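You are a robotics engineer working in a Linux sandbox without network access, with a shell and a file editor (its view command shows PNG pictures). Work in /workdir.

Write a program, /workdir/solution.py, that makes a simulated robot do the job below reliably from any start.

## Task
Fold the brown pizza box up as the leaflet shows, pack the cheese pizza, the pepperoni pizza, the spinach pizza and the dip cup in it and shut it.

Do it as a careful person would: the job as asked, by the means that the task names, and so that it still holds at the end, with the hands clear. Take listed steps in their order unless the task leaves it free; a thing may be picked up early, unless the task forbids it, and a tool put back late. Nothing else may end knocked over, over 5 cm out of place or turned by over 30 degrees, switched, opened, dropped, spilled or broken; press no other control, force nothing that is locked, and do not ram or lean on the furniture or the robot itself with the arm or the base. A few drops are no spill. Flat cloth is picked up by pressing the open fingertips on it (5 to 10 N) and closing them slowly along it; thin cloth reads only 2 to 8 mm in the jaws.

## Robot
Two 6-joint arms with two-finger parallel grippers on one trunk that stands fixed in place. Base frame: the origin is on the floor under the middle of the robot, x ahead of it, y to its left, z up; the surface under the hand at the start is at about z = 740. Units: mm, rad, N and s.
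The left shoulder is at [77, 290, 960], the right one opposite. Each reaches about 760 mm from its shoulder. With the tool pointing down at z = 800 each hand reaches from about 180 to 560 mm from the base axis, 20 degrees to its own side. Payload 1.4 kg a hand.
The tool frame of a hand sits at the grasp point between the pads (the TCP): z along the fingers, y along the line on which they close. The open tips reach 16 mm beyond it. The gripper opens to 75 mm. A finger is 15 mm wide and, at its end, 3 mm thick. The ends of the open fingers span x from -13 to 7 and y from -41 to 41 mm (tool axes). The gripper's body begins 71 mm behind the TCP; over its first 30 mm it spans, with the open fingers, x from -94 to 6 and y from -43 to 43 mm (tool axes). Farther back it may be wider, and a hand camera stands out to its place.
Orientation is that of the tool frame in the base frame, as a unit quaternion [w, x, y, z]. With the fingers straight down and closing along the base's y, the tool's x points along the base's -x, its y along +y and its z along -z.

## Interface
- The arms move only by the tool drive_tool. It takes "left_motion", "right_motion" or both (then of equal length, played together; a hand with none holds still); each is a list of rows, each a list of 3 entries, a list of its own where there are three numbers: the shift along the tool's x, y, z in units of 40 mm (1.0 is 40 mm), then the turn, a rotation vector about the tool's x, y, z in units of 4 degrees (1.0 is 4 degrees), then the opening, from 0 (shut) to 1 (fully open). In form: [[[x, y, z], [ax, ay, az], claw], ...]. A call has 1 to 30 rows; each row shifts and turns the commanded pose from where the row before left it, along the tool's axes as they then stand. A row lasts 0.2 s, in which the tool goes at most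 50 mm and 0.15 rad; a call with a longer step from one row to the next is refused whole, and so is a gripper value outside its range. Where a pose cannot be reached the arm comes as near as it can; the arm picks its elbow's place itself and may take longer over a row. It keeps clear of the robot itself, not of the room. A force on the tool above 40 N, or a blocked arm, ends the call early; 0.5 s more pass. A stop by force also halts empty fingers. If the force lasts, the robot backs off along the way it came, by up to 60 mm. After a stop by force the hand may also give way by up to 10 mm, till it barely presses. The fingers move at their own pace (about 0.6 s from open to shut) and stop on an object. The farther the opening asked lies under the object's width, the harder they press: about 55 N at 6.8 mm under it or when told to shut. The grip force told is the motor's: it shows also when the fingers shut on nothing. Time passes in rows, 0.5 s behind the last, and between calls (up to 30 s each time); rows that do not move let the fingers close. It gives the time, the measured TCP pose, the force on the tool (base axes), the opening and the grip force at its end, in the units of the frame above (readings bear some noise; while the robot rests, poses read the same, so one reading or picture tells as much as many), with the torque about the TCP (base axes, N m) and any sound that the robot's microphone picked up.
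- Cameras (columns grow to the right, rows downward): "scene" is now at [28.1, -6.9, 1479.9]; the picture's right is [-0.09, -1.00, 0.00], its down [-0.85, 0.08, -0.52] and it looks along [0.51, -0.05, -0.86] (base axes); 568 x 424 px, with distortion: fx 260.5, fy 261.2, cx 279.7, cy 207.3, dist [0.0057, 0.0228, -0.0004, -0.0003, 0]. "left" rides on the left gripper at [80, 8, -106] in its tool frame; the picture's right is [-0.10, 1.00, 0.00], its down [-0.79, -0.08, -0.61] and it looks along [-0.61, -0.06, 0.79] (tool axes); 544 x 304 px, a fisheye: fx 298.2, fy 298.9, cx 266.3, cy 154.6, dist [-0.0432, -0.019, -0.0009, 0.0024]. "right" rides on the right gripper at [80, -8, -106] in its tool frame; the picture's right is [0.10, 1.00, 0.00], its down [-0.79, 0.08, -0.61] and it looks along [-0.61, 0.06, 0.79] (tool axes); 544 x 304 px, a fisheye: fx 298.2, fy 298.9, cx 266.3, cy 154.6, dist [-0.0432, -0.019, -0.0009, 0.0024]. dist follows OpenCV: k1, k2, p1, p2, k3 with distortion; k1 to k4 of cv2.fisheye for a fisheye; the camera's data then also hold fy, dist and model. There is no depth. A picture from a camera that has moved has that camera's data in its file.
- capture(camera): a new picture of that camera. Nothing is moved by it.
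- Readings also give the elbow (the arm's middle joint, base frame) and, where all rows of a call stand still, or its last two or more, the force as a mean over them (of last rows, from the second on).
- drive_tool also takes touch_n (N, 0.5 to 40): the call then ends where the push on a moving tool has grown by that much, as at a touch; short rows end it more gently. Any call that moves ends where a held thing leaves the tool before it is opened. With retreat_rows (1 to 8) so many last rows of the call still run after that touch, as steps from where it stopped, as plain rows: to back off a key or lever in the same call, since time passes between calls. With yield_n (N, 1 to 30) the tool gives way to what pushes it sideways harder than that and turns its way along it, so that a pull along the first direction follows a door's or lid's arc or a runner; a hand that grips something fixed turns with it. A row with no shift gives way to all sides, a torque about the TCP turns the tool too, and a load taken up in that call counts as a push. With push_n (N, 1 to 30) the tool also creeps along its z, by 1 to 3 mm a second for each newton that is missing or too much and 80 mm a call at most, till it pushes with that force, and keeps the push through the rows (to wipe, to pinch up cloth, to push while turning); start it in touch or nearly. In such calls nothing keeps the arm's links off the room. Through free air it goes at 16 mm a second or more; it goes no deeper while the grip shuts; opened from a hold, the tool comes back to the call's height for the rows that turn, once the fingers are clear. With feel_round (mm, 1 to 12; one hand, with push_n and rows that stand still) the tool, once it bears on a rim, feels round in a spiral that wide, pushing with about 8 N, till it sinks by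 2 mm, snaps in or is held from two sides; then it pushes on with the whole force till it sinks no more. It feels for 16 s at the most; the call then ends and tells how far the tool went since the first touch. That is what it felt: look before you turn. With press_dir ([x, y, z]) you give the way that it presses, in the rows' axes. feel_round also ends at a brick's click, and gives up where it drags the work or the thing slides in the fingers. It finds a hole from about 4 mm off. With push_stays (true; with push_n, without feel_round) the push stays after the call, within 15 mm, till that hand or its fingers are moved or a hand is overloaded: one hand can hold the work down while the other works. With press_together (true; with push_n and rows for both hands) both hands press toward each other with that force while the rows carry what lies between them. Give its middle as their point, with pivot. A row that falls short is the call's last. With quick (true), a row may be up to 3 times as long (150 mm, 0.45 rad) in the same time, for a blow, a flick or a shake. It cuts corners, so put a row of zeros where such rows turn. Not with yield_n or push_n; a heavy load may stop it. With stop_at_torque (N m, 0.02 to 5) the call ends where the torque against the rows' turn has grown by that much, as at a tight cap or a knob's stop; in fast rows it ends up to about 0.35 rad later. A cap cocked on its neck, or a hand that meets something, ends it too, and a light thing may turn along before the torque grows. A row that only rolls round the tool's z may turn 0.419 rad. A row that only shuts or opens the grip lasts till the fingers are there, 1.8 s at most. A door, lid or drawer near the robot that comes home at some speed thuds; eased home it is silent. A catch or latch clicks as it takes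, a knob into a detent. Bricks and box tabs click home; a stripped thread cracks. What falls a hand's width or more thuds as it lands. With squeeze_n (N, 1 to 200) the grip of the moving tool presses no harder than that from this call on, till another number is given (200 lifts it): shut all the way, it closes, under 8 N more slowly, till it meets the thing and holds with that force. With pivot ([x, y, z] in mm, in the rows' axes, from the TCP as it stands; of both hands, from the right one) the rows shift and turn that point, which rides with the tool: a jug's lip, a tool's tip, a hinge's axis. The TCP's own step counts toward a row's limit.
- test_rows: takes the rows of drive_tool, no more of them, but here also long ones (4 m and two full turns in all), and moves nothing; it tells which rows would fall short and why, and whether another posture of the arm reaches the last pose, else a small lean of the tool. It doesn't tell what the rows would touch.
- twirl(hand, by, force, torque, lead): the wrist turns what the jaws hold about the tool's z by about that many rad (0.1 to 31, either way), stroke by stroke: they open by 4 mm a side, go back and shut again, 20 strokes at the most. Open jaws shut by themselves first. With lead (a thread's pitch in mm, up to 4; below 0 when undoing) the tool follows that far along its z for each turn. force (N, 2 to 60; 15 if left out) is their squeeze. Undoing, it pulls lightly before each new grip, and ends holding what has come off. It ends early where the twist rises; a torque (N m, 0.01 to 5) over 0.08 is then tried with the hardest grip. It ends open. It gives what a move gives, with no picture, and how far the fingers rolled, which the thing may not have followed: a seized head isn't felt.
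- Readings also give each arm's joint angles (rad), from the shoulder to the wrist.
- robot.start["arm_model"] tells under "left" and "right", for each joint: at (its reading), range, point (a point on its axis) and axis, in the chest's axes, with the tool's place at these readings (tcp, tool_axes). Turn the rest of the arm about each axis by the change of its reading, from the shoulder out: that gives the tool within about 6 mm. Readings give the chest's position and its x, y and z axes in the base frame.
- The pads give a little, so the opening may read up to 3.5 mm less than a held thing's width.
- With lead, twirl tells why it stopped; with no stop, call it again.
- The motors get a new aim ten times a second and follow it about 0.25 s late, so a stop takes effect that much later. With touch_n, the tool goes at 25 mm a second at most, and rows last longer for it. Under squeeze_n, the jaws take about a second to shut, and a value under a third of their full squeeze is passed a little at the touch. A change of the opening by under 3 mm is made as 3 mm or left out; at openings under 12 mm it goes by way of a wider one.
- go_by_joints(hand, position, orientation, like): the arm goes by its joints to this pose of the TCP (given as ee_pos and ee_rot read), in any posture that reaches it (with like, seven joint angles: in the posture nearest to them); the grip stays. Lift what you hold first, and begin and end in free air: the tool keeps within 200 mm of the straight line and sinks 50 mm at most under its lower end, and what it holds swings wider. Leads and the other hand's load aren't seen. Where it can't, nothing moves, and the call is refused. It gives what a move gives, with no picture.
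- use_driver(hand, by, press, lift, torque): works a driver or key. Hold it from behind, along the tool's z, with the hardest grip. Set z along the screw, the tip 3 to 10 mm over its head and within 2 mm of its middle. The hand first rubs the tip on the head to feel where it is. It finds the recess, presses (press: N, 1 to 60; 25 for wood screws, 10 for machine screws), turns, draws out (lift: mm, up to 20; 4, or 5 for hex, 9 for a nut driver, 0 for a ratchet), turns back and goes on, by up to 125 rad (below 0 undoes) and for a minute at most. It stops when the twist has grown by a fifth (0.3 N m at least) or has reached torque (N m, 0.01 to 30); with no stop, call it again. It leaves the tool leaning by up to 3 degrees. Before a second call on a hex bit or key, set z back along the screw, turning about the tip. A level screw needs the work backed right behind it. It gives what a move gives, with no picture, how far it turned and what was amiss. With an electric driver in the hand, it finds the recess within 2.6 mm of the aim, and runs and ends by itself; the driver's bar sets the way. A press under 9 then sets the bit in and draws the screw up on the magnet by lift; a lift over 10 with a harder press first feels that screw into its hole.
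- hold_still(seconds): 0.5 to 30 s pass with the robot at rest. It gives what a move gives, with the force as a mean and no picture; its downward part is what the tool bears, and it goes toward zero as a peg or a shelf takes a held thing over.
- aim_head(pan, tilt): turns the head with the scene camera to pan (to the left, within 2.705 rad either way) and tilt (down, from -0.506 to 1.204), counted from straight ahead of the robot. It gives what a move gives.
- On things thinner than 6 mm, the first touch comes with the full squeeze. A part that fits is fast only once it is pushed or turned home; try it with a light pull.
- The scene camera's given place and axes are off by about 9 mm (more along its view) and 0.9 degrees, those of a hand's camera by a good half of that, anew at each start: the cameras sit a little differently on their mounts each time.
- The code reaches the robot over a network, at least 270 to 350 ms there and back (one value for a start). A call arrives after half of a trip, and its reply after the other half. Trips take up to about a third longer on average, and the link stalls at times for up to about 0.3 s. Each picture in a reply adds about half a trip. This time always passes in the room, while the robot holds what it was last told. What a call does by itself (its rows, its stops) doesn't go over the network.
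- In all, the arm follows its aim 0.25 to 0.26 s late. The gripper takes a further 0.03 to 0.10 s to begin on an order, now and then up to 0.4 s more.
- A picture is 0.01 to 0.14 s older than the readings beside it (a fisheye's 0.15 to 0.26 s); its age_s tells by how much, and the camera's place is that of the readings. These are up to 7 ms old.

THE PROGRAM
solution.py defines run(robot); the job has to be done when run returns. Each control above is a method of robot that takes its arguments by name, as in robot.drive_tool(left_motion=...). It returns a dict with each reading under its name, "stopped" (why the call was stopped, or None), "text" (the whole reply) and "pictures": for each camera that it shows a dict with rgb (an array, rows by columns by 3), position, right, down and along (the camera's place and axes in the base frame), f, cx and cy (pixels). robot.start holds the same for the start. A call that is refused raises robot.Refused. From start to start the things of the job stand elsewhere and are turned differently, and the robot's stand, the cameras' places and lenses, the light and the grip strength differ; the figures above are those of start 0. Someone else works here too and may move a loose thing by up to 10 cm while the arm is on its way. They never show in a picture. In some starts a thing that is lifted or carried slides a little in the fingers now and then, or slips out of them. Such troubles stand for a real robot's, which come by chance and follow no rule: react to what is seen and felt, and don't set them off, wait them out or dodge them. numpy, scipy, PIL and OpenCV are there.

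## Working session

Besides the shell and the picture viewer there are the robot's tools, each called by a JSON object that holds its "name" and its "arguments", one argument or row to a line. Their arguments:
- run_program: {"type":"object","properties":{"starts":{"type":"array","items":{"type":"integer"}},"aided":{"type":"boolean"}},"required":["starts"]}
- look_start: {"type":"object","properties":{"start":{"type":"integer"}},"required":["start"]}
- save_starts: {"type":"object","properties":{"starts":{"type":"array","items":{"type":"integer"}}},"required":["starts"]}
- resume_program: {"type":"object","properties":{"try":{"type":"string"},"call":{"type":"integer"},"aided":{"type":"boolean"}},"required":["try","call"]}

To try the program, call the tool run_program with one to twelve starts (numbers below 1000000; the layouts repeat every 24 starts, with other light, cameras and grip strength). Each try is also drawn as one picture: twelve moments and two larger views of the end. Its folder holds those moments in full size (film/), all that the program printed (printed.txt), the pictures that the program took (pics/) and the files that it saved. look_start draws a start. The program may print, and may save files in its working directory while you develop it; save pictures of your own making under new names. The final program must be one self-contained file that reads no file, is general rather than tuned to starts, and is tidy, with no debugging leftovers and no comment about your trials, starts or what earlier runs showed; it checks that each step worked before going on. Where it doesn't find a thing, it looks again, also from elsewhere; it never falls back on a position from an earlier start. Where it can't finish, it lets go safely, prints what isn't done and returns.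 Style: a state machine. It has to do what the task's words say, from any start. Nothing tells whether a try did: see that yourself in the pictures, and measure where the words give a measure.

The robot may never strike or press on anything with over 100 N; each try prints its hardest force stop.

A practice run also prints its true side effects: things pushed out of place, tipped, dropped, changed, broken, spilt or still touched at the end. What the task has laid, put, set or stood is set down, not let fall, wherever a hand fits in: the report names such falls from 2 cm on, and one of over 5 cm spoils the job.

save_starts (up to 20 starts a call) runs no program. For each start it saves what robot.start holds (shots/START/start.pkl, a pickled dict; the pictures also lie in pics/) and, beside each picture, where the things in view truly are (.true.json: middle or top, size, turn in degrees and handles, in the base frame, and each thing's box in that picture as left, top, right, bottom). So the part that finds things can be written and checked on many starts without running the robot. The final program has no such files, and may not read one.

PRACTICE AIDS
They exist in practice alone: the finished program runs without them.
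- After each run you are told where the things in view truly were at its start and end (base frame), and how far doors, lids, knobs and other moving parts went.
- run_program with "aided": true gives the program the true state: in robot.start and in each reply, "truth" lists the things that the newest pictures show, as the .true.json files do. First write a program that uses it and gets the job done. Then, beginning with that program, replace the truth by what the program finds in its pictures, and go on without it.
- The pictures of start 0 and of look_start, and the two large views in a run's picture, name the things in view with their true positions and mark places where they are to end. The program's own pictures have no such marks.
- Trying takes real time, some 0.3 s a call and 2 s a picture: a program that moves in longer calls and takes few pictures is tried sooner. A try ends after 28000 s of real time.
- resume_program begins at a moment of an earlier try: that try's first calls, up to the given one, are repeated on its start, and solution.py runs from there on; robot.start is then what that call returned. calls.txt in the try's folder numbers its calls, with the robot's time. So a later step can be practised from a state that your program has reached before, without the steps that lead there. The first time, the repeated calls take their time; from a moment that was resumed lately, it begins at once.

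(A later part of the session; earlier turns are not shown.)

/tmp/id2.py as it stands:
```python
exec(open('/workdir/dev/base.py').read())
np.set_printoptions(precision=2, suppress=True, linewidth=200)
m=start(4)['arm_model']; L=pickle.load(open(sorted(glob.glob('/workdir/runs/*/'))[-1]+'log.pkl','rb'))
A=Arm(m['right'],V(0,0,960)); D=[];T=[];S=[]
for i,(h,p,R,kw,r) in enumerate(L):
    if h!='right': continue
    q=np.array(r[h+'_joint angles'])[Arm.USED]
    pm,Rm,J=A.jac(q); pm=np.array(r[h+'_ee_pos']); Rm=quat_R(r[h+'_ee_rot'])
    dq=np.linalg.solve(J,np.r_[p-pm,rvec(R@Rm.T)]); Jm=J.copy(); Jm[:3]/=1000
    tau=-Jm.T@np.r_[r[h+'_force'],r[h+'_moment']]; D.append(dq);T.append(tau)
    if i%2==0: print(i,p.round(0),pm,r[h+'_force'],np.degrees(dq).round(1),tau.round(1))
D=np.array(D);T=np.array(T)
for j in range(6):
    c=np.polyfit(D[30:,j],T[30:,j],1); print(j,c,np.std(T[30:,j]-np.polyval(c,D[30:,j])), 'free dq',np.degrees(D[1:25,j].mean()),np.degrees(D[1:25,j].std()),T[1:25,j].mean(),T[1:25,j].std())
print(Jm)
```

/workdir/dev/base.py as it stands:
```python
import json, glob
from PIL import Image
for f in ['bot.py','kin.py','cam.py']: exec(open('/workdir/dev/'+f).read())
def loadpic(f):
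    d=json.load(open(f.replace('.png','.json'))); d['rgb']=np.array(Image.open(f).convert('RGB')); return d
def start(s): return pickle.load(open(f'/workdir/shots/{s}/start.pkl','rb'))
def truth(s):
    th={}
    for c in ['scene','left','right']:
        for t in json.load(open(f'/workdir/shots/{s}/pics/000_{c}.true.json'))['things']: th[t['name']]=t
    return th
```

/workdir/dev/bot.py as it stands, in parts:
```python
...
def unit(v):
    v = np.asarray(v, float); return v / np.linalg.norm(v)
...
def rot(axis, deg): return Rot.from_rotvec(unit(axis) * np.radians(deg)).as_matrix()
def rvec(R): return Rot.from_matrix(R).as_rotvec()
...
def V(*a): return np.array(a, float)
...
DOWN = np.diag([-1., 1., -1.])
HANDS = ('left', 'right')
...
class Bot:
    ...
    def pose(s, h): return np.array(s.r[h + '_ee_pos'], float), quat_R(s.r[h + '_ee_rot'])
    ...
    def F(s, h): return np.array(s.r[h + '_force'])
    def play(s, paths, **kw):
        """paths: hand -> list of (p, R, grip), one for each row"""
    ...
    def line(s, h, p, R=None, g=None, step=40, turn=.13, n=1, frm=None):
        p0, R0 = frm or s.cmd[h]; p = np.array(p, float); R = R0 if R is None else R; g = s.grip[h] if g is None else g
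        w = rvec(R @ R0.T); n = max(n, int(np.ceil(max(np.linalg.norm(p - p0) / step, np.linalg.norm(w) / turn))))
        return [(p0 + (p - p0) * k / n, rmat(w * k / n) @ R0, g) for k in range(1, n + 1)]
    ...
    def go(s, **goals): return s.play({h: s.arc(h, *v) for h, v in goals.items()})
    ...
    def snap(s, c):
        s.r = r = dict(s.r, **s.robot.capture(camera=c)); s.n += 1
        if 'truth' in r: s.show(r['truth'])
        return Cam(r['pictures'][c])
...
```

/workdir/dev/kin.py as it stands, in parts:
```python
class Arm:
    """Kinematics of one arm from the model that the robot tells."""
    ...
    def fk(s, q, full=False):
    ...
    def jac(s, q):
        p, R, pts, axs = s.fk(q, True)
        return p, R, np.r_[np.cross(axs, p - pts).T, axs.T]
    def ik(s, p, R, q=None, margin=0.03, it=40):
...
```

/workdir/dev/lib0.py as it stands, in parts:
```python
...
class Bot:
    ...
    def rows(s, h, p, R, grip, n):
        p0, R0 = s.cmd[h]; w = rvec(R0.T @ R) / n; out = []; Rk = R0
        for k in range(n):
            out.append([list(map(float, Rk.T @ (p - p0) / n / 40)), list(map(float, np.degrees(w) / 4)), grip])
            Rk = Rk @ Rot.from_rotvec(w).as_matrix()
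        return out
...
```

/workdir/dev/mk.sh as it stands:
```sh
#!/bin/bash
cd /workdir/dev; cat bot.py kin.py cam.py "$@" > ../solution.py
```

```bash
python3 /tmp/id2.py
```

```text
2 [ 405. -339.  812.] [ 406.7 -337.9  811.3] [-4.7, -0.1, 0.5] [ 0.1  0.  -0.   0.3  0.6 -0.5] [ 0.2 -0.5 -1.5 -1.1 -0.1 -0. ]
4 [ 414. -349.  839.] [ 415.9 -347.6  838.8] [-5.3, 0.2, 0.5] [ 0.1  0.2 -0.2  0.6  0.6 -0.3] [ 0.3 -0.4 -1.6 -1.2 -0.  -0.1]
6 [ 405. -335.  850.] [ 404.3 -335.4  846.9] [0.6, 0.2, -2.8] [-0.1 -0.1 -0.6  0.8 -0.6 -0.7] [-0.1 -0.8 -0.3  0.3 -0.  -0. ]
8 [ 399. -314.  847.] [ 399.9 -314.3  845.1] [1.3, -0.7, -2.1] [ 0.2 -0.3 -0.   0.3  0.6  0.7] [ 0.1 -0.5  0.1  0.4 -0.   0.1]
10 [ 383. -317.  841.] [ 384.8 -316.1  841.2] [-5.4, 0.6, -1.1] [-0.1  0.1 -0.1  0.4  0.2  0.6] [-0.2 -0.9 -2.  -1.2  0.1  0.1]
12 [ 396. -342.  814.] [ 394.4 -341.   814.7] [-3.7, -1.1, 0.6] [ 0.1  0.3 -0.2 -0.3  0.4 -0.4] [ 0.6 -0.4 -1.3 -0.9 -0.2  0. ]
14 [ 398. -312.  830.] [ 398.1 -312.6  831. ] [-5.6, 0.5, 0.4] [-0.   0.6 -0.6  0.6 -0.6 -0.8] [-0.  -0.5 -1.9 -1.3  0.  -0.1]
16 [ 397. -321.  838.] [ 393.6 -321.3  836.5] [5.6, 0.5, -1.9] [ 0.  -0.1 -0.3 -0.1 -0.4 -0.3] [-0.2  0.   1.6  1.3  0.1 -0.1]
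18 [ 397. -326.  833.] [ 395.5 -325.8  831.6] [5.0, -0.5, -1.2] [-0.  -0.1 -0.2  0.   0.2  0.5] [0.  0.3 1.6 1.3 0.1 0. ]
20 [ 396. -328.  831.] [ 397.6 -328.2  829.4] [6.2, -1.0, -1.9] [ 0.  -0.3  0.1  0.3  0.2  0.4] [ 0.1  0.2  1.9  1.6 -0.   0.1]
22 [ 399. -331.  834.] [ 396.  -330.6  832.6] [1.3, 0.0, -1.4] [-0.1 -0.2 -0.2 -0.3 -0.4 -0.4] [-0.  -0.3  0.2  0.3 -0.  -0. ]
24 [ 402. -330.  828.] [ 404.1 -329.2  828.4] [1.6, 0.0, 0.6] [-0.   0.1 -0.1  0.5 -0.1 -0.6] [ 0.   0.4  0.7  0.4  0.  -0.1]
26 [ 399. -327.  826.] [ 397.2 -327.3  825.3] [5.2, -1.1, -0.4] [ 0.1 -0.4  0.2 -0.5 -0.2 -0.3] [ 0.3  0.5  1.8  1.2 -0.2 -0. ]
28 [ 400. -330.  765.] [ 396.4 -329.5  767.4] [-0.9, -0.5, 2.3] [ 0.1  0.3  0.  -1.1  0.3  0.1] [ 0.2  0.5 -0.1 -0.4 -0.1  0. ]
30 [ 400. -330.  761.] [ 399.1 -329.2  762.5] [-2.4, 0.5, 1.1] [ 0.   0.2  0.1 -0.5  0.3  0. ] [-0.1 -0.2 -0.8 -0.7  0.1 -0. ]
32 [ 400. -330.  757.] [ 398.9 -329.6  758.1] [-3.8, -0.2, 2.1] [ 0.1  0.1  0.1 -0.6  0.3  0.1] [ 0.2 -0.2 -1.3 -1.1 -0.1  0.1]
34 [ 400. -330.  753.] [ 399.2 -329.6  755. ] [0.2, -0.1, 4.7] [ 0.1  0.2  0.1 -0.6  0.3  0.1] [ 0.   1.5  0.7 -0.2  0.   0. ]
36 [ 400. -330.  749.] [ 398.9 -329.4  754.1] [-1.9, 0.0, 12.3] [ 0.1  0.6  0.3 -1.2  0.3  0.1] [ 0.1  3.6  1.1 -1.  -0.  -0. ]
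38 [ 400. -330.  745.] [ 398.8 -329.5  753.4] [0.5, 0.2, 20.3] [ 0.1  1.   0.5 -1.9  0.3  0.1] [-0.1  6.7  3.2 -0.7  0.1 -0. ]
40 [ 402. -330.  743.] [ 398.9 -329.4  753.1] [-1.2, -0.2, 22.5] [ 0.1  1.1  0.6 -2.9  0.3  0.1] [ 0.1  7.2  3.  -1.1 -0.1  0. ]
42 [ 407. -331.  743.] [ 399.4 -329.5  753.4] [-1.4, 1.1, 22.4] [ 0.   1.   0.5 -3.7  0.2  0.1] [-0.3  7.1  2.8 -1.3  0.2 -0.1]
44 [ 402. -330.  743.] [ 398.  -329.   752.8] [2.7, 0.0, 23.2] [-0.   0.9  0.8 -3.2  0.3  0.1] [-0.1  8.1  4.6 -0.3  0.1  0. ]
46 [ 398. -330.  743.] [ 396.1 -329.4  752.3] [3.3, -0.5, 23.2] [ 0.1  0.9  0.9 -2.6  0.3  0.1] [ 0.1  8.   4.6 -0.4 -0.   0. ]
48 [ 393. -329.  743.] [ 395.5 -329.3  752.3] [4.5, -0.4, 24.2] [ 0.1  1.   0.9 -1.7  0.2  0.1] [ 0.   8.5  5.2 -0.1 -0.  -0. ]
50 [ 398. -330.  743.] [ 398.3 -329.2  753.1] [1.2, -0.6, 23.8] [ 0.   1.2  0.7 -2.   0.3  0.2] [ 0.2  7.8  3.9 -0.8 -0.   0. ]
52 [ 400. -328.  743.] [ 398.7 -327.9  753. ] [0.3, -2.1, 22.9] [ 0.1  1.1  0.7 -2.5  0.1  0.3] [ 0.7  7.6  3.7 -0.7 -0.3  0.1]
54 [ 401. -323.  743.] [ 398.5 -326.8  753. ] [2.6, -1.6, 23.5] [ 0.2  1.2  0.5 -2.4 -1.1  0.5] [ 0.5  8.1  4.5 -0.4 -0.3  0. ]
56 [ 400. -328.  743.] [ 398.4 -329.2  753. ] [-1.4, 2.1, 23.3] [-0.1  1.1  0.7 -2.6 -0.9 -0.1] [-0.7  7.3  2.9 -1.3  0.2 -0.1]
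58 [ 400. -332.  743.] [ 397.7 -330.4  752.8] [2.7, 0.9, 23.1] [-0.1  1.   0.8 -2.7  0.4 -0.2] [-0.4  8.1  4.5 -0.3  0.2 -0. ]
60 [ 399. -337.  743.] [ 398.5 -331.3  753.1] [2.2, 3.0, 23.2] [-0.2  1.   0.8 -2.6  1.6 -0.6] [-1.1  8.   4.3 -0.4  0.6 -0.1]
62 [ 400. -332.  743.] [ 397.9 -329.2  753. ] [2.2, 0.5, 23.3] [ 0.1  1.1  0.7 -2.6  1.2  0.1] [-0.3  8.1  4.4 -0.4  0.2 -0. ]
64 [ 400. -330.  743.] [ 398.6 -330.4  753.1] [0.2, 1.4, 24.0] [-0.1  1.   0.9 -2.7 -0.4 -0.3] [-0.5  8.   3.8 -0.8  0.3 -0.1]
66 [ 400. -330.  743.] [ 398.8 -330.3  753.6] [-0.7, -1.5, 23.8] [ 0.1  1.2  0.7 -2.5  0.  -0.5] [ 0.6  7.7  3.4 -1.   0.2 -0.1]
68 [ 400. -330.  743.] [ 397.8 -329.2  753. ] [3.3, -2.2, 22.9] [ 0.2  1.1  0.7 -2.7  0.7  0.7] [ 0.6  8.2  4.8 -0.1 -0.1  0.1]
70 [ 400. -330.  743.] [ 397.6 -328.8  752.8] [2.9, 0.3, 22.2] [ 0.1  1.2  0.5 -2.5  0.6  0.3] [-0.2  7.7  4.3 -0.4  0.   0.1]
72 [ 400. -330.  743.] [ 398.3 -328.1  752.5] [-0.1, 3.5, 23.3] [-0.1  1.2  0.5 -2.3  0.6  0.3] [-1.2  7.5  3.3 -1.1  0.2 -0. ]
74 [ 400. -330.  743.] [ 397.8 -329.4  752.8] [3.7, 2.3, 22.8] [-0.2  1.4  0.1 -2.  -0.2 -0.2] [-0.9  7.9  4.6 -0.3  0.2 -0.1]
76 [ 400. -330.  743.] [ 399.1 -329.9  753.5] [1.6, 0.7, 22.4] [-0.1  1.4  0.2 -1.9 -0.2 -0.2] [-0.3  7.8  4.  -0.7  0.1 -0. ]
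78 [ 400. -330.  743.] [ 399.7 -329.9  753.9] [1.8, 1.2, 21.6] [ 0.   1.4  0.2 -1.7 -0.  -0.2] [-0.5  7.6  3.6 -1.1  0.1 -0. ]
80 [ 400. -330.  743.] [ 398.5 -329.6  753.2] [1.5, 0.6, 22.5] [-0.   1.   0.8 -2.6 -0.  -0.2] [-0.2  7.7  3.8 -0.8  0.1 -0. ]
82 [ 400. -330.  743.] [ 396.2 -329.8  752.7] [3.1, 0.9, 24.4] [ 0.   1.1  0.6 -2.9 -0.  -0.2] [-0.4  8.2  4.7 -0.3  0.1 -0. ]
84 [ 400. -330.  743.] [ 395.2 -329.5  752.9] [0.5, 0.4, 28.9] [ 0.   1.1  1.  -3.8  0.1 -0.1] [-0.1  9.1  4.8 -0.4  0.  -0. ]
86 [ 400. -330.  743.] [ 397.8 -329.4  753.3] [0.0, 0.3, 25.5] [-0.1  1.2  0.7 -2.7 -0.  -0.2] [-0.1  8.1  3.8 -0.9  0.  -0. ]
88 [ 400. -330.  743.] [ 398.6 -328.9  753. ] [0.0, 1.2, 21.6] [ 0.2  1.3  0.4 -2.2  0.3 -1.5] [-0.2  7.   3.2 -0.9  0.2 -0.3]
90 [ 400. -330.  743.] [ 398.5 -328.9  752.9] [1.9, 1.2, 23.7] [ 0.1  1.2  0.6 -2.3  0.2 -1.2] [-0.4  8.1  4.3 -0.5  0.1 -0.2]
92 [ 400. -330.  743.] [ 398.6 -330.4  753. ] [-1.4, 0.5, 24.2] [ 0.   1.   0.9 -2.7  0.2  1.1] [-0.2  7.7  3.2 -1.2  0.   0.1]
94 [ 400. -330.  743.] [ 398.2 -330.3  753. ] [1.9, 0.5, 23.2] [-0.   1.   0.8 -2.6  0.2  1.4] [-0.4  8.   4.2 -0.5  0.1  0.2]
96 [ 400. -330.  743.] [ 396.3 -329.7  752.4] [3.0, -0.9, 24.0] [-0.1  1.1  0.5 -2.6  0.2  1.7] [ 0.   8.3  4.7 -0.4  0.1  0.2]
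98 [ 400. -330.  743.] [ 397.2 -328.4  752.8] [3.7, -0.8, 22.9] [ 0.   1.2  0.4 -2.4  0.1 -1.4] [ 0.3  8.1  4.8 -0.1  0.  -0.2]
100 [ 400. -330.  803.] [ 404.2 -329.2  798.9] [0.2, -0.4, -2.1] [ 0.  -0.2 -0.6  2.   0.3 -0.7] [ 0.2 -0.6 -0.2  0.2 -0.  -0. ]
0 [206.81  -0.19] 0.2614088553596555 free dq 0.02289082216642201 0.09345428460463318 0.05840107338164064 0.17335757536504312
1 [358.6    0.63] 0.9363019136463028 free dq 0.03813175106152535 0.272556343956533 -0.2557558163419429 0.46612564048146676
2 [206.2    1.64] 1.0780676138726526 free dq -0.1696353632604359 0.2573541459778274 -0.3824800945425619 1.3641166478350821
3 [ 2.93 -0.5 ] 0.36555181995663744 free dq 0.15103617752144557 0.399144572164877 -0.1852342919183814 1.0252481452367095
4 [4.08 0.05] 0.13825707931313982 free dq 0.05821982496889944 0.3771684940333888 -0.013144753103644517 0.07441227396042235
5 [ 7.14 -0.02] 0.03818514932594307 free dq -0.010622903460096225 0.5293891725826952 0.0035491868474252035 0.06381624326777698
[[ 0.03 -0.16 -0.38 -0.24 -0.01  0.  ]
 [ 0.34  0.01  0.03  0.02 -0.17  0.04]
 [-0.   -0.33 -0.17  0.04 -0.    0.  ]
 [ 0.    0.09  0.09  0.09 -1.    0.02]
 [ 0.    1.    1.    1.    0.09  0.  ]
 [ 1.    0.    0.    0.   -0.02 -1.  ]]
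```

```bash
cd /workdir/dev; cat >> bot.py <<'E'

KP = V(290, 400, 260, 20, 18, 8)
class Hand:
    """One hand, steered by a point of the tool and the force that this point is to exert."""
    def __init__(s, b, h): s.b = b; s.h = h; s.A = b.arm[h]; s.tip = V(0, 0, 16); s.q = b.q(h); s.base = V(60, 300 if h == 'left' else -300, 0)
    def aim(s, P, R, f=None):
        p = P - R @ s.tip; q, e = s.A.ik(p, R, s.q)
        if e > 1: q, e = s.A.ik(p, R)
        if e > 1: raise RuntimeError(f'unreachable {s.h} {P} {e}')
        s.q = q
        if f is None: return p, R
        _, _, pts, axs = s.A.fk(q, True)
        return s.A.fk(q + np.cross(axs, P - pts) @ f / 1000 / KP)
    def at(s):
        p, R = s.b.pose(s.h); return p + R @ s.tip, R
    def load(s):
        """force that the tip exerts, from the joints' deflection"""
        q = s.b.q(s.h); pm, Rm = s.b.pose(s.h); p, R = s.b.cmd[s.h]; _, _, J = s.A.jac(q)
        dq = np.linalg.solve(J, np.r_[p - pm, rvec(R @ Rm.T)]); _, _, pts, axs = s.A.fk(q, True)
        Jt = np.cross(axs, pm + Rm @ s.tip - pts) / 1000; w = 1 / V(.5, 1.5, 1.2, .14, .12, .07)
        return np.linalg.lstsq(Jt * w[:, None], KP * dq * w, rcond=None)[0]
    def fly(s, P, R, g): s.aim(P, R); s.b.go(**{s.h: (P - R @ s.tip, R, g)})
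    def path(s, pts, g=None, still=1, **kw):
        g = s.b.grip[s.h] if g is None else g; rows = []; frm = s.b.cmd[s.h]
        for a in pts:
            p, R = s.aim(*a); rows += s.b.line(s.h, p, R, g, frm=frm); frm = (p, R)
        return s.b.play({s.h: rows + rows[-1:] * still}, **kw)
    def tell(s, tag=''):
        P, R = s.at(); print(f'#{s.b.n} {tag} {s.h} tip', P, 'z', R[:, 2].round(2).tolist(), 'load', s.load(), 'F', s.b.F(s.h), s.b.r['stopped'] or '')
    def land(s, P, R, n=4.):
        """down from P till the reading has grown by n; gives the aim"""
        for k in range(30):
            P = P - 2 * Z; s.path([(P, R)])
            if s.load()[2] < -n - 2 and s.b.F(s.h)[2] > n: return P
E
cat > e8.py <<'E'
def run(robot):
    b = Bot(robot); b.verbose = False; L, Rt = Hand(b, 'left'), Hand(b, 'right')
    t = [t for t in robot.start['truth'] if t['name'] == 'brown pizza box'][0]; c = V(*t['centre'][:2], 740); B = rot(Z, t['yaw'])
    W = lambda x, y, z: c + B @ V(x, y, z)
    Rl = B @ rot(X, -35) @ rot(Y, -12) @ rot(Z, -90) @ DOWN
    Rr = B @ rot(X, 20) @ rot(Y, -15) @ rot(Z, 90) @ DOWN
    w = 36; Rt.tip = V(0, w / 2, 16)
    Rt.fly(W(-152, -20, 40), Rr, w / 75)
    L.fly(W(10, -20, 50), Rl, 0.)
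    P = L.land(W(10, -20, 18), Rl); L.tell('land'); L.path([(P + 2 * Z, Rl, -Z * k) for k in (8, 16, 24)]); L.tell('hold')
    P = Rt.land(W(-152, -20, 14), Rr, 3); Rt.tell('land'); b.snap('right')
    d = B @ X; z = P[2] + 1; E = W(-140, -20, 0); E[2] = z
    for H in (3, 6, 9, 12):
        Rt.path([(E, Rr, d * H)]); Rt.tell(f'push {H}')
    b.snap('right')
    for th in (5, 10, 15, 20, 30, 40, 50):
        a = np.radians(th); u = d * np.cos(a) - Z * np.sin(a); n = d * np.sin(a) + Z * np.cos(a)
        Rt.path([(E + 48 * (d - u), Rr, u * 10 + n * 3)]); Rt.tell(f'lift {th}'); b.snap('right')
    Rt.path([(E + 48 * (d - u) - d * k + Z * 0, Rr) for k in (0, 10, 30)]); b.snap('right'); L.tell()
E
./mk.sh e8.py
```

```text
(no output)
```

{"name": "run_program", "arguments": {
  "starts": [4],
  "aided": true
}}

```text
start 4: the program ran to its end; ended at 41 s after 34 calls; force stops 0; side effects: pizza box is still touched; picture: runs/018_start4/film.png
truly, at the start (base frame, mm): brown pizza box middle [466.0, -72.0, 741.0], turned 5.0 degrees; cheese pizza middle [469.0, 381.0, 760.0], turned -53.0 degrees; brown pizza box inside top [466.0, -70.0, 743.0], turned 5.0 degrees; pepperoni pizza middle [594.0, -483.0, 760.0], turned 113.0 degrees; spinach pizza middle [548.0, 441.0, 760.0], turned 27.0 degrees; dip cup middle [498.0, -454.0, 762.0], turned 73.0 degrees; brown pizza box left front ear middle [362.0, -204.0, 741.0], turned to -0.0 degrees (shut 90.0, open 0.0); brown pizza box left side middle [351.0, -82.0, 741.0], turned to 0.0 degrees (shut 90.0, open 0.0); brown pizza box front wall middle [477.0, -192.0, 741.0], turned to -0.0 degrees (shut 90.0, open 0.0); brown pizza box wall top middle [479.0, -219.0, 741.0], turned to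 -0.0 degrees (shut 90.0, open 0.0); brown pizza box inner wall middle [482.0, -246.0, 741.0], turned to 0.0 degrees (shut 90.0, open 0.0); brown pizza box left back ear middle [340.0, 37.0, 741.0], turned to 0.0 degrees (shut 90.0, open 0.0); brown pizza box right front ear middle [592.0, -183.0, 741.0], turned to -0.0 degrees (shut 90.0, open 0.0); brown pizza box back wall middle [454.0, 49.0, 741.0], turned to -0.0 degrees (shut 90.0, open 0.0); brown pizza box right side middle [581.0, -61.0, 741.0], turned to 0.0 degrees (shut 90.0, open 0.0); brown pizza box lid flap middle [433.0, 274.0, 741.0], turned to 0.0 degrees (shut 90.0, open 0.0)
truly, at the end (base frame, mm): brown pizza box middle [467.0, -73.0, 741.0], turned 5.0 degrees; cheese pizza middle [469.0, 381.0, 760.0], turned -53.0 degrees; brown pizza box inside top [467.0, -71.0, 743.0], turned 5.0 degrees; pepperoni pizza middle [594.0, -483.0, 760.0], turned 113.0 degrees; spinach pizza middle [548.0, 441.0, 760.0], turned 27.0 degrees; dip cup middle [498.0, -454.0, 762.0], turned 73.0 degrees; brown pizza box left side middle [352.0, -84.0, 741.0], turned to 0.0 degrees (shut 90.0, open 0.0); brown pizza box right side middle [582.0, -62.0, 741.0], turned to 0.0 degrees (shut 90.0, open 0.0); brown pizza box left front ear middle [363.0, -206.0, 742.0], turned to 0.0 degrees (shut 90.0, open 0.0); brown pizza box back wall middle [456.0, 47.0, 741.0], turned to 0.0 degrees (shut 90.0, open 0.0); brown pizza box front wall middle [478.0, -193.0, 741.0], turned to -0.0 degrees (shut 90.0, open 0.0); brown pizza box wall top middle [481.0, -220.0, 742.0], turned to -0.0 degrees (shut 90.0, open 0.0); brown pizza box right back ear middle [571.0, 58.0, 742.0], turned to 0.0 degrees (shut 90.0, open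 0.0); brown pizza box left back ear middle [341.0, 36.0, 741.0], turned to 0.0 degrees (shut 90.0, open 0.0); brown pizza box right front ear middle [593.0, -184.0, 742.0], turned to 0.0 degrees (shut 90.0, open 0.0); brown pizza box inner wall middle [483.0, -247.0, 742.0], turned to -0.0 degrees (shut 90.0, open 0.0)
truly, parts that move: brown pizza box left front ear turns from 90 (shut) to 0 (open) degrees: -0 at the start, -0 to -0 on the way, 0 at the end; brown pizza box left side turns from 90 (shut) to 0 (open) degrees: 0 at the start, 0 to 0 on the way, 0 at the end; brown pizza box front wall turns from 90 (shut) to 0 (open) degrees: -0 at the start, -0 to -0 on the way, -0 at the end; brown pizza box wall top turns from 90 (shut) to 0 (open) degrees: -0 at the start, -0 to -0 on the way, -0 at the end; brown pizza box inner wall turns from 90 (shut) to 0 (open) degrees: 0 at the start, 0 to 0 on the way, -0 at the end; brown pizza box left back ear turns from 90 (shut) to 0 (open) degrees: 0 at the start, 0 to 0 on the way, 0 at the end; brown pizza box right front ear turns from 90 (shut) to 0 (open) degrees: -0 at the start, -0 to -0 on the way, 0 at the end; brown pizza box back wall turns from 90 (shut) to 0 (open) degrees: -0 at the start, -0 to -0 on the way, 0 at the end
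#5 land left tip [478.2 -88.5 755. ] z [0.26, -0.53, -0.81] load [ 2.8 -4.3 -7.2] F [-6.4  5.3  8.2] 
#6 hold left tip [472.3 -84.8 747. ] z [0.24, -0.52, -0.82] load [ -2.7   2.9 -14. ] F [-2.9  2.9 24.8] 
#12 land right tip [ 315.4 -107.1  742.6] z [0.23, 0.35, -0.91] load [ 2.1  2.2 -7.8] F [-1.1  0.5  5.7] 
#13 TRUTH [([467.0, -73.0, 741.0], 5.0, 0)] {}
#14 push 3 right tip [ 318.  -108.8  742.8] z [0.2, 0.34, -0.92] load [  8.3   3.6 -12.7] F [-10.3  -2.1   9.9] 
#15 push 6 right tip [345.6 -98.8 750.7] z [0.29, 0.37, -0.88] load [ 4.   1.6 -7.9] F [-1.8 -1.1  1.6] 
#16 push 9 right tip [357.5 -96.1 755. ] z [0.33, 0.37, -0.87] load [ 2.7  0.8 -4.9] F [-1.7 -0.9  1.2] 
#17 push 12 right tip [368.6 -93.2 759.9] z [0.37, 0.38, -0.85] load [ 3.1  1.  -4.4] F [ 1.2 -0.7  1.2] 
#18 TRUTH [([467.0, -73.0, 741.0], 5.0, 0)] {}
#19 lift 5 right tip [369.4 -92.9 762.8] z [0.37, 0.38, -0.85] load [-3.2 -1.7  6.5] F [ 0.9  1.3 -3.5] 
#20 TRUTH [([467.0, -73.0, 741.0], 5.0, 0)] {}
#21 lift 10 right tip [369.  -93.3 766. ] z [0.37, 0.38, -0.85] load [-4.  -2.4  8.3] F [ 0.1  0.9 -4.1] 
#22 TRUTH [([467.0, -73.0, 741.0], 5.0, 0)] {}
#23 lift 15 right tip [370.1 -94.  769.4] z [0.37, 0.38, -0.85] load [-5.7 -3.1 11.4] F [-0.4  0.3 -3.5] 
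#24 TRUTH [([467.0, -73.0, 741.0], 5.0, 0)] {}
#25 lift 20 right tip [369.2 -94.5 772.5] z [0.36, 0.37, -0.85] load [-3.8 -2.3  8.1] F [-0.4  0.1 -3.1] 
#26 TRUTH [([467.0, -73.0, 741.0], 5.0, 0)] {}
#27 lift 30 right tip [370.6 -95.8 778.9] z [0.35, 0.37, -0.86] load [-2.3 -1.2  5.3] F [ 0.   0.  -2.7] 
#28 TRUTH [([467.0, -73.0, 741.0], 5.0, 0)] {}
#29 lift 40 right tip [372.3 -96.9 783.9] z [0.35, 0.36, -0.87] load [-2.3 -1.3  4.7] F [-0.8 -0.4 -3.1] 
#30 TRUTH [([467.0, -73.0, 741.0], 5.0, 0)] {}
#31 lift 50 right tip [372.1 -99.  786.4] z [0.33, 0.35, -0.88] load [-2.1 -1.2  4.8] F [ 0.2  0.2 -3.3] 
#32 TRUTH [([467.0, -73.0, 741.0], 5.0, 0)] {}
#34 TRUTH [([467.0, -73.0, 741.0], 5.0, 0)] {}
#34  left tip [472.  -85.3 747. ] z [0.24, -0.52, -0.82] load [ -2.7   3.2 -13.8] F [-2.1  1.9 24.2]
```

```bash
cd /workdir/dev; cat >> bot.py <<'E'
    def give(s, P, R):
        """mm that the tip gives way for each N"""
        s.aim(P, R); _, _, pts, axs = s.A.fk(s.q, True); J = np.cross(axs, P - pts)
        return J.T @ (J / KP[:, None]) / 1000
E
cat > e8.py <<'E'
def run(robot):
    b = Bot(robot); b.verbose = False; L, Rt = Hand(b, 'left'), Hand(b, 'right')
    t = [t for t in robot.start['truth'] if t['name'] == 'brown pizza box'][0]; c = V(*t['centre'][:2], 740); B = rot(Z, t['yaw'])
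    W = lambda x, y, z: c + B @ V(x, y, z); d = B @ X
    Rl = B @ rot(X, -35) @ rot(Y, -15) @ rot(Z, -90) @ DOWN
    w = 75; Rt.tip = V(0, w / 2, 16)
    for al in range(16, -6, -1):
        Rr = B @ rot(X, 12) @ rot(Y, -al) @ rot(Z, 90) @ DOWN; C = Rt.give(W(-140, -20, 0), Rr)
        if (C @ d)[2] < -.1: break
    print(al, (C * 10))
    Rt.fly(W(-150, -20, 40), Rr, w / 75)
    L.fly(W(25, -20, 50), Rl, 0.)
    P = L.land(W(25, -20, 22), Rl); L.tell('land'); L.path([(P + 2 * Z, Rl, -Z * k) for k in (8, 16, 24)]); L.tell('hold')
    P = Rt.land(W(-150, -20, 14), Rr, 3); Rt.tell('land'); b.snap('right')
    P = P + Z
    for k in range(5):
        Rt.path([(P + d * (k * 8 + j), Rr) for j in (2, 4, 6, 8)]); Rt.tell(f'push {k}')
    b.snap('right'); E = P + d * 40
    for th in (5, 10, 15, 20, 30, 40, 50):
        a = np.radians(th); u = d * np.cos(a) - Z * np.sin(a); n = d * np.sin(a) + Z * np.cos(a)
        Rt.path([(E + 48 * (d - u), Rr)]); Rt.tell(f'lift {th}'); b.snap('right')
    Rt.path([(E + 48 * (d - u) - d * k + Z * 0, Rr) for k in (20, 40, 60)]); b.snap('right'); L.tell()
E
./mk.sh e8.py
```

```text
(no output)
```

{"name": "run_program", "arguments": {
  "starts": [4],
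  "aided": true
}}

```text
start 4: the program crashed; ended at 39 s after 32 calls; force stops 0; side effects: none; picture: runs/019_start4/film.png
truly, at the start (base frame, mm): brown pizza box middle [466.0, -72.0, 741.0], turned 5.0 degrees; cheese pizza middle [469.0, 381.0, 760.0], turned -53.0 degrees; brown pizza box inside top [466.0, -70.0, 743.0], turned 5.0 degrees; pepperoni pizza middle [594.0, -483.0, 760.0], turned 113.0 degrees; spinach pizza middle [548.0, 441.0, 760.0], turned 27.0 degrees; dip cup middle [498.0, -454.0, 762.0], turned 73.0 degrees; brown pizza box left front ear middle [362.0, -204.0, 741.0], turned to -0.0 degrees (shut 90.0, open 0.0); brown pizza box left side middle [351.0, -82.0, 741.0], turned to 0.0 degrees (shut 90.0, open 0.0); brown pizza box front wall middle [477.0, -192.0, 741.0], turned to -0.0 degrees (shut 90.0, open 0.0); brown pizza box wall top middle [479.0, -219.0, 741.0], turned to -0.0 degrees (shut 90.0, open 0.0); brown pizza box inner wall middle [482.0, -246.0, 741.0], turned to 0.0 degrees (shut 90.0, open 0.0); brown pizza box left back ear middle [340.0, 37.0, 741.0], turned to 0.0 degrees (shut 90.0, open 0.0); brown pizza box right front ear middle [592.0, -183.0, 741.0], turned to -0.0 degrees (shut 90.0, open 0.0); brown pizza box back wall middle [454.0, 49.0, 741.0], turned to -0.0 degrees (shut 90.0, open 0.0); brown pizza box right side middle [581.0, -61.0, 741.0], turned to 0.0 degrees (shut 90.0, open 0.0); brown pizza box lid flap middle [433.0, 274.0, 741.0], turned to 0.0 degrees (shut 90.0, open 0.0)
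truly, at the end (base frame, mm): brown pizza box middle [466.0, -72.0, 741.0], turned 5.0 degrees; cheese pizza middle [469.0, 381.0, 760.0], turned -53.0 degrees; brown pizza box inside top [466.0, -70.0, 743.0], turned 5.0 degrees; pepperoni pizza middle [594.0, -483.0, 760.0], turned 113.0 degrees; spinach pizza middle [548.0, 441.0, 760.0], turned 27.0 degrees; dip cup middle [498.0, -454.0, 762.0], turned 73.0 degrees; brown pizza box left side middle [351.0, -82.0, 741.0], turned to 0.0 degrees (shut 90.0, open 0.0); brown pizza box right side middle [581.0, -61.0, 741.0], turned to 0.0 degrees (shut 90.0, open 0.0); brown pizza box left front ear middle [362.0, -204.0, 741.0], turned to -0.0 degrees (shut 90.0, open 0.0); brown pizza box back wall middle [454.0, 49.0, 741.0], turned to -0.0 degrees (shut 90.0, open 0.0); brown pizza box right back ear middle [569.0, 59.0, 741.0], turned to 0.0 degrees (shut 90.0, open 0.0); brown pizza box front wall middle [477.0, -192.0, 741.0], turned to -0.0 degrees (shut 90.0, open 0.0); brown pizza box left back ear middle [340.0, 37.0, 741.0], turned to 0.0 degrees (shut 90.0, open 0.0); brown pizza box wall top middle [479.0, -219.0, 741.0], turned to -0.0 degrees (shut 90.0, open 0.0); brown pizza box right front ear middle [592.0, -183.0, 741.0], turned to -0.0 degrees (shut 90.0, open 0.0); brown pizza box inner wall middle [482.0, -246.0, 741.0], turned to 0.0 degrees (shut 90.0, open 0.0)
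truly, parts that move: brown pizza box left front ear turns from 90 (shut) to 0 (open) degrees: -0 at the start, -0 to -0 on the way, -0 at the end; brown pizza box left side turns from 90 (shut) to 0 (open) degrees: 0 at the start, 0 to 0 on the way, 0 at the end; brown pizza box front wall turns from 90 (shut) to 0 (open) degrees: -0 at the start, -0 to -0 on the way, -0 at the end; brown pizza box wall top turns from 90 (shut) to 0 (open) degrees: -0 at the start, -0 to -0 on the way, -0 at the end; brown pizza box inner wall turns from 90 (shut) to 0 (open) degrees: 0 at the start, 0 to 0 on the way, 0 at the end; brown pizza box left back ear turns from 90 (shut) to 0 (open) degrees: 0 at the start, 0 to 0 on the way, 0 at the end; brown pizza box right front ear turns from 90 (shut) to 0 (open) degrees: -0 at the start, -0 to -0 on the way, -0 at the end; brown pizza box back wall turns from 90 (shut) to 0 (open) degrees: -0 at the start, -0 to -0 on the way, -0 at the end
w 1: the arm would meet the other arm; short by 28.0 mm and 0.035 rad)']
   !! ['left hand out of reach, approached as far as the arm can: row 1 (row 1: the arm would meet the other arm; short by 28.0 mm and 0.035 rad)']
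   !! ['left hand out of reach, approached as far as the arm can: row 1 (row 1: the arm would meet the other arm; short by 29.0 mm and 0.035 rad)']
   !! ['left hand out of reach, approached as far as the arm can: row 1 (row 1: the arm would meet the other arm; short by 29.0 mm and 0.035 rad)']
   !! ['left hand out of reach, approached as far as the arm can: row 1 (row 1: the arm would meet the other arm; short by 31.0 mm and 0.035 rad)']
   !! ['left hand out of reach, approached as far as the arm can: row 1 (row 1: the arm would meet the other arm; short by 30.0 mm and 0.035 rad)']
   !! ['left hand out of reach, approached as far as the arm can: row 1 (row 1: the arm would meet the other arm; short by 31.0 mm and 0.035 rad)']
   !! ['left hand out of reach, approached as far as the arm can: row 1 (row 1: the arm would meet the other arm; short by 32.0 mm and 0.035 rad)']
   !! ['left hand out of reach, approached as far as the arm can: row 1 (row 1: the arm would meet the other arm; short by 33.0 mm and 0.035 rad)']
   !! ['left hand out of reach, approached as far as the arm can: row 1 (row 1: the arm would meet the other arm; short by 33.0 mm and 0.035 rad)']
   !! ['left hand out of reach, approached as far as the arm can: row 1 (row 1: the arm would meet the other arm; short by 34.0 mm and 0.035 rad)']
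   !! ['left hand out of reach, approached as far as the arm can: row 1 (row 1: the arm would meet the other arm; short by 34.0 mm and 0.035 rad)']
   !! ['left hand out of reach, approached as far as the arm can: row 1 (row 1: the arm would meet the other arm; short by 35.0 mm and 0.035 rad)']
#32 land left tip [505.8 -54.1 799.3] z [0.32, -0.48, -0.82] load [0. 0. 0.] F [-1.4  1.3  1.7] 
Traceback (most recent call last):
  File "solution.py", line 192, in run
    P = L.land(W(25, -20, 22), Rl); L.tell('land'); L.path([(P + 2 * Z, Rl, -Z * k) for k in (8, 16, 24)]); L.tell('hold')
                                                             ~~^~~~~~~
TypeError: unsupported operand type(s) for +: 'NoneType' and 'float'
```

```bash
cd /workdir/dev; cat > e9.py <<'E'
def run(robot):
    b = Bot(robot); b.verbose = False; rng = np.random.default_rng(1); log = []
    def rnd(s, steep):
        az = -s * rng.uniform(10, 60)
        return rot(Z, az) @ rot(Y, -rng.uniform(-25, steep)) @ rot(X, rng.uniform(-35, 35)) @ DOWN @ rot(Z, rng.uniform(-115, 115))
    for rep in range(28):
        h, o, s = ('left', 'right', 1) if rep % 2 else ('right', 'left', -1)
        while True:
            p, R = V(rng.uniform(330, 450), rng.uniform(-70, 70), 900), rnd(s, 35)
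            if b.arm[h].ik(p, R)[1] < 1: break
        g = float(rng.choice([0, 1])); go = float(rng.choice([0, 1]))
        b.go(**{o: (V(360, -s * 380, 950), DOWN, go)}); b.go(**{h: (p, R, g)}); A = b.arm[o]; n = 0
        while n < 30:
            Ro = rnd(-s, 70); d = unit(V(rng.uniform(-1.3, 1.3), -s * rng.uniform(0, 1), rng.uniform(0, 1) * (rng.random() < .3)))
            T = p + V(*rng.uniform(-40, 40, 2), rng.uniform(-20, 130) * (rng.random() < .5))
            ps = []; qs = []; q = None
            for r in np.arange(240, -20, -10.):
                q, e = A.ik(T + d * r, Ro, q)
                if e < 1: ps.append(T + d * r); qs.append(q)
                elif ps: break
            if len(ps) < 14: continue
            p0, R0 = b.cmd[o]; rows = []
            for pk in [ps[0] - s * 60 * Y * (A.ik(ps[0] - s * 60 * Y, Ro)[1] < 1)] + ps:
                rows.append([(R0.T @ (pk - p0) / 40).tolist(), (np.degrees(rvec(R0.T @ Ro)) / 4).tolist(), go]); p0, R0 = pk, Ro
            r = robot.test_rows(**{o + '_motion': rows}); n += 1
            log.append((h, b.q(h), b.cmd[h], g, o, go, Ro, ps, qs, r['text']))
        pickle.dump(log, open('pair.pkl', 'wb'))
    for l in log[:4]: print(l[-1][:300])
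E
./mk.sh e9.py
```

```text
(no output)
```

{"name": "run_program", "arguments": {
  "starts": [4],
  "aided": true
}}

```text
start 4: the program ran to its end; ended at 555 s after 896 calls; force stops 0; side effects: none; picture: runs/020_start4/film.png
truly, at the start (base frame, mm): brown pizza box middle [466.0, -72.0, 741.0], turned 5.0 degrees; cheese pizza middle [469.0, 381.0, 760.0], turned -53.0 degrees; brown pizza box inside top [466.0, -70.0, 743.0], turned 5.0 degrees; pepperoni pizza middle [594.0, -483.0, 760.0], turned 113.0 degrees; spinach pizza middle [548.0, 441.0, 760.0], turned 27.0 degrees; dip cup middle [498.0, -454.0, 762.0], turned 73.0 degrees; brown pizza box left front ear middle [362.0, -204.0, 741.0], turned to -0.0 degrees (shut 90.0, open 0.0); brown pizza box left side middle [351.0, -82.0, 741.0], turned to 0.0 degrees (shut 90.0, open 0.0); brown pizza box front wall middle [477.0, -192.0, 741.0], turned to -0.0 degrees (shut 90.0, open 0.0); brown pizza box wall top middle [479.0, -219.0, 741.0], turned to -0.0 degrees (shut 90.0, open 0.0); brown pizza box inner wall middle [482.0, -246.0, 741.0], turned to 0.0 degrees (shut 90.0, open 0.0); brown pizza box left back ear middle [340.0, 37.0, 741.0], turned to 0.0 degrees (shut 90.0, open 0.0); brown pizza box right front ear middle [592.0, -183.0, 741.0], turned to -0.0 degrees (shut 90.0, open 0.0); brown pizza box back wall middle [454.0, 49.0, 741.0], turned to -0.0 degrees (shut 90.0, open 0.0); brown pizza box right side middle [581.0, -61.0, 741.0], turned to 0.0 degrees (shut 90.0, open 0.0); brown pizza box lid flap middle [433.0, 274.0, 741.0], turned to 0.0 degrees (shut 90.0, open 0.0)
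truly, at the end (base frame, mm): brown pizza box middle [466.0, -72.0, 741.0], turned 5.0 degrees; cheese pizza middle [469.0, 381.0, 760.0], turned -53.0 degrees; brown pizza box inside top [466.0, -70.0, 743.0], turned 5.0 degrees; pepperoni pizza middle [594.0, -483.0, 760.0], turned 113.0 degrees; spinach pizza middle [548.0, 441.0, 760.0], turned 27.0 degrees; dip cup middle [498.0, -454.0, 762.0], turned 73.0 degrees; brown pizza box left back ear middle [340.0, 37.0, 741.0], turned to 0.0 degrees (shut 90.0, open 0.0); brown pizza box back wall middle [454.0, 49.0, 741.0], turned to -0.0 degrees (shut 90.0, open 0.0); brown pizza box left side middle [351.0, -82.0, 741.0], turned to 0.0 degrees (shut 90.0, open 0.0); brown pizza box left lid wing middle [338.0, 157.0, 741.0], turned to 0.0 degrees (shut 90.0, open 0.0); brown pizza box lid middle [444.0, 164.0, 741.0], turned to 0.0 degrees (shut 90.0, open 0.0); brown pizza box right back ear middle [569.0, 59.0, 741.0], turned to 0.0 degrees (shut 90.0, open 0.0); brown pizza box right side middle [581.0, -61.0, 741.0], turned to 0.0 degrees (shut 90.0, open 0.0); brown pizza box left front ear middle [362.0, -204.0, 741.0], turned to -0.0 degrees (shut 90.0, open 0.0); brown pizza box right lid wing middle [549.0, 177.0, 741.0], turned to 0.0 degrees (shut 90.0, open 0.0); brown pizza box inner wall middle [482.0, -246.0, 741.0], turned to 0.0 degrees (shut 90.0, open 0.0)
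truly, parts that move: brown pizza box left front ear turns from 90 (shut) to 0 (open) degrees: -0 at the start, -0 to -0 on the way, -0 at the end; brown pizza box left side turns from 90 (shut) to 0 (open) degrees: 0 at the start, 0 to 0 on the way, 0 at the end; brown pizza box front wall turns from 90 (shut) to 0 (open) degrees: -0 at the start, -0 to -0 on the way, -0 at the end; brown pizza box wall top turns from 90 (shut) to 0 (open) degrees: -0 at the start, -0 to -0 on the way, -0 at the end; brown pizza box inner wall turns from 90 (shut) to 0 (open) degrees: 0 at the start, 0 to 0 on the way, 0 at the end; brown pizza box left back ear turns from 90 (shut) to 0 (open) degrees: 0 at the start, 0 to 0 on the way, 0 at the end; brown pizza box right front ear turns from 90 (shut) to 0 (open) degrees: -0 at the start, -0 to -0 on the way, -0 at the end; brown pizza box back wall turns from 90 (shut) to 0 (open) degrees: -0 at the start, -0 to -0 on the way, -0 at the end
left hand would fall short: row 11, 12, 13, 14, 15, 16, 17, 18, 19, 20, 21, 22, 23, 24, 25, 26, 27 (row 11: the arm would meet the other arm; short by 13.0 mm and 0.0 rad; no clear posture reaches the last pose from here)
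left hand would fall short: row 11, 12, 13, 14, 15, 16, 17, 18, 19, 20, 21, 22, 23, 24, 25, 26, 27 (row 11: the arm would meet the other arm; short by 10.0 mm and 0.0 rad; no clear posture reaches the last pose from here; it does with the tool turned by [0.052, -0.384, 0.349] rad about the base axes
left hand would fall short: row 1, 2, 3, 4, 5, 6, 7, 8, 9, 10, 11, 12, 13, 14, 15, 16, 17, 18, 19, 20, 21, 22, 23, 24, 25, 26, 27 (row 1: the arm would meet the other arm; short by 29.0 mm and 0.07 rad; no clear posture reaches the last pose from here; it does with the tool turned by [0.105, -0.506,
left hand would fall short: row 14, 15, 16, 17, 18, 19, 20, 21, 22, 23, 24, 25, 26, 27 (row 14: the arm would meet the other arm; short by 5.0 mm and 0.0 rad; no clear posture reaches the last pose from here)
```

```bash
cd /workdir/dev; cat > fitpair.py <<'E'
exec(open('/workdir/dev/base.py').read())
import re
from scipy.optimize import least_squares
m=start(4)['arm_model']; A={h:Arm(m[h],V(0,0,960)) for h in HANDS}
L=pickle.load(open('/workdir/runs/020_start4/pair.pkl','rb')); D=[]
def desc(h,q,g):
    p,R,pts,axs=A[h].fk(q,True); return p,R,pts,axs,g,(1 if h=='left' else -1)
p,R,pts,axs,_,_=desc('left',V(0,.4,1.7,1,1.57,0),1); print((pts-p)@R, axs@R)
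for h,q,cmd,g,o,go,Ro,ps,qs,txt in L:
    k=re.search(r'row (\d+): the arm would meet the other arm; short by ([\d.]+) mm and ([\d.]+)',txt)
    if not k or int(k[1])<4 or float(k[3])>.02 or float(k[2])>16: continue
    first=int(re.search(r'row (\d+)',txt)[1])
    if first!=int(k[1]): continue
    i=int(k[1])-2; pb=ps[i]+unit(ps[0]-ps[1])*float(k[2]); qb,e=A[o].ik(pb,Ro,qs[i])
    D.append((desc(h,q,g),desc(o,qb,go)))
print(len(L),len(D))
P=[[np.array([d[s][k] for d in D]) for k in range(6)] for s in (0,1)]
# spheres: tool-frame (x,y,z,r); y scaled by side for the camera; fingers add opening
fin=[[0,2,8,6],[-5,6,-18,10],[-15,10,-45,14],[-50,10,-55,14]]
body=[[-15,0,-85,25],[-70,0,-85,25],[-44,0,-110,35],[-44,0,-150,35],[80,8,-106,22],[40,8,-110,15]]
def spheres(x,S):
    p,R,pts,axs,g,sd=S; F=x[:16].reshape(4,4); Bd=x[16:40].reshape(6,4); C=[];r=[]
    for f in F:
        for s in (1,-1): C.append(p+np.einsum('nij,nj->ni',R,np.c_[f[0]+0*g,s*(f[1]+37.5*g),f[2]+0*g])); r.append(f[3])
    for f in Bd: C.append(p+np.einsum('nij,nj->ni',R,np.c_[f[0]+0*g,f[1]*sd,f[2]+0*g])); r.append(f[3])
    W=p+R@V(-44,0,-x[40]); 
    C.append(pts[:,4]+axs[:,4]*x[41]);r.append(x[42]); C.append(pts[:,3]);r.append(x[43])
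    for t in (.25,.5,.75): C.append(pts[:,3]*(1-t)+pts[:,2]*t);r.append(x[44])
    return np.stack(C,1),np.array(r)
def dist(x,T):
    C0,r0=spheres(x,P[0]);C1,r1=spheres(x,P[1])
    d=(np.linalg.norm(C0[:,:,None]-C1[:,None],axis=-1)-r0[:,None]-r1).reshape(len(C0),-1); m=d.min(1)
    return m-T*np.log(np.exp(-(d-m[:,None])/T).sum(1))
x0=np.r_[np.ravel(fin),np.ravel(body),170,0,35,35,30.]; print('initial',np.percentile(dist(x0,.1),[5,25,50,75,95]))
x=x0.copy()
for T in (2,.5):
    x=least_squares(lambda x:np.r_[dist(x,T),(x-x0)*.15],x,loss='soft_l1',f_scale=3).x
print(x[:16].reshape(4,4),x[16:40].reshape(6,4),x[40:]); print(np.percentile(dist(x,.01),[1,5,25,50,75,95,99]))
E
python3 fitpair.py
```

```text
[[ 329.     0.1  -43.5]
 [ 307.4   -0.   -83.5]
 [ 194.5   -0.1 -322.1]
 [ -44.    -0.1 -240.2]
 [ -83.6    0.  -166.2]
 [ -44.     0.  -130.9]] [[ 0.  0.  1.]
 [-0.  1. -0.]
 [-0.  1. -0.]
 [-0.  1. -0.]
 [-1.  0.  0.]
 [-0.  0. -1.]]
840 512
initial [-24.7 -10.2   6.9  24.5  37.1]
[[-45.3  14.3 -19.1   6.8]
 [ 25.2  28.  -33.7   7.5]
 [-17.4  25.2 -60.3   4.4]
 [-74.6  20.9 -63.8  11.1]] [[ -37.4   26.   -87.2   13.1]
 [-101.2    0.4  -68.3    8.3]
 [ -34.3  -23.2 -121.2    6.6]
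 [ -52.8  -42.1 -169.9   11.9]
 [  83.9    9.7 -111.4   11.9]
 [  36.4   16.4 -121.6   13. ]] [170.    0.4  47.6  60.   37.1]
[-24.  -12.5  -3.4  -0.1   3.8  12.4  23.5]
```

```bash
cd /workdir/dev; cat > fitpair2.py <<'E'
src=open('fitpair.py').read(); exec(src[:src.index('x0=np.r_')])
x0=np.r_[np.ravel(fin),np.ravel(body),170,0,35,35,30.]
C0,r0=spheres(x0,P[0]);C1,r1=spheres(x0,P[1])
d=(np.linalg.norm(C0[:,:,None]-C1[:,None],axis=-1)-r0[:,None]-r1); n=len(r0)
names=['f0','f0','f1','f1','f2','f2','f3','f3','bA','bB','m1','m2','cam','stalk','J5','J4','fa','fa','fa']
k=d.reshape(len(d),-1).argmin(1); m=d.reshape(len(d),-1).min(1)
import collections; G=collections.defaultdict(list)
for i,(kk,mm) in enumerate(zip(k,m)): G[tuple(sorted([names[kk//n],names[kk%n]]))].append(mm)
for key,v in sorted(G.items(),key=lambda a:-len(a[1])): 
    if len(v)>3: print(key,len(v),np.percentile(v,[10,50,90]))
for g in (0,1):
  for go in (0,1): print(g,go,np.percentile(m[(P[0][4]==g)&(P[1][4]==go)],[10,50,90]))
E
python3 fitpair2.py | tail -n +14
```

```text
('J5', 'cam') 29 [ 2.2 13.5 29.7]
('bB', 'cam') 27 [-26.9  -2.9  36.1]
('J5', 'm2') 24 [19.6 27.1 34.8]
('f2', 'f3') 24 [-16.5  -7.4  18.8]
('J5', 'J5') 24 [19.3 26.  37. ]
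('J5', 'bB') 23 [14.7 29.8 40.2]
('bA', 'f3') 19 [-27.2 -12.8  19.4]
('cam', 'f3') 18 [-19.    1.4  20.7]
('bB', 'f3') 17 [-22.7  -3.6  24. ]
('bB', 'bB') 17 [-24.1  -0.3  15.1]
('cam', 'f2') 15 [-18.1   4.   29.5]
('J4', 'J5') 14 [36.2 39.7 43.2]
('bA', 'cam') 13 [-38.1 -18.4 -10.8]
('J5', 'f3') 11 [21.5 29.2 36.1]
('J5', 'fa') 11 [23.4 26.5 34.9]
('cam', 'm2') 10 [-9.7 -5.1  3.9]
('bB', 'f2') 9 [-19.4  -8.2   8.1]
('f3', 'f3') 9 [-19.8  -8.1  10. ]
('bB', 'm2') 8 [12.5 24.  32.5]
('bB', 'stalk') 8 [-23.8 -18.5   7.5]
('bB', 'm1') 7 [-15.    0.8  22.4]
('bA', 'f2') 6 [-21.5 -11.9  -1.6]
('f3', 'm1') 6 [ 4.7 16.7 23.7]
('J5', 'f0') 6 [-0.3  9.4 24.3]
('J5', 'f2') 6 [ 3.8 14.  23.2]
('bA', 'bB') 6 [-16.7  -9.4   0. ]
('cam', 'f0') 5 [-6.1 12.5 22.5]
('cam', 'f1') 5 [-21.  -11.1  14.4]
('f2', 'f2') 5 [-12.5   0.7  10.9]
('bB', 'f1') 5 [-21.5   2.9  14.2]
('J5', 'f1') 5 [-3.   6.6 27.3]
('f1', 'f2') 4 [-14.2 -10.9   2. ]
('f0', 'm2') 4 [14.4 24.3 33.7]
('f1', 'm2') 4 [17.5 21.1 33.1]
('bA', 'f1') 4 [-16.   -5.3  -3.9]
('f3', 'm2') 4 [ 7.7 24.  35.6]
('f0', 'f2') 4 [23.  26.8 33.9]
('J5', 'm1') 4 [26.2 33.8 36.6]
('bA', 'f0') 4 [-6.2  0.  11.2]
0 0 [-13.4  16.7  34.1]
0 1 [-19.3  12.2  34.1]
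1 0 [-19.    5.1  35. ]
1 1 [-24.1   2.   33.9]
```

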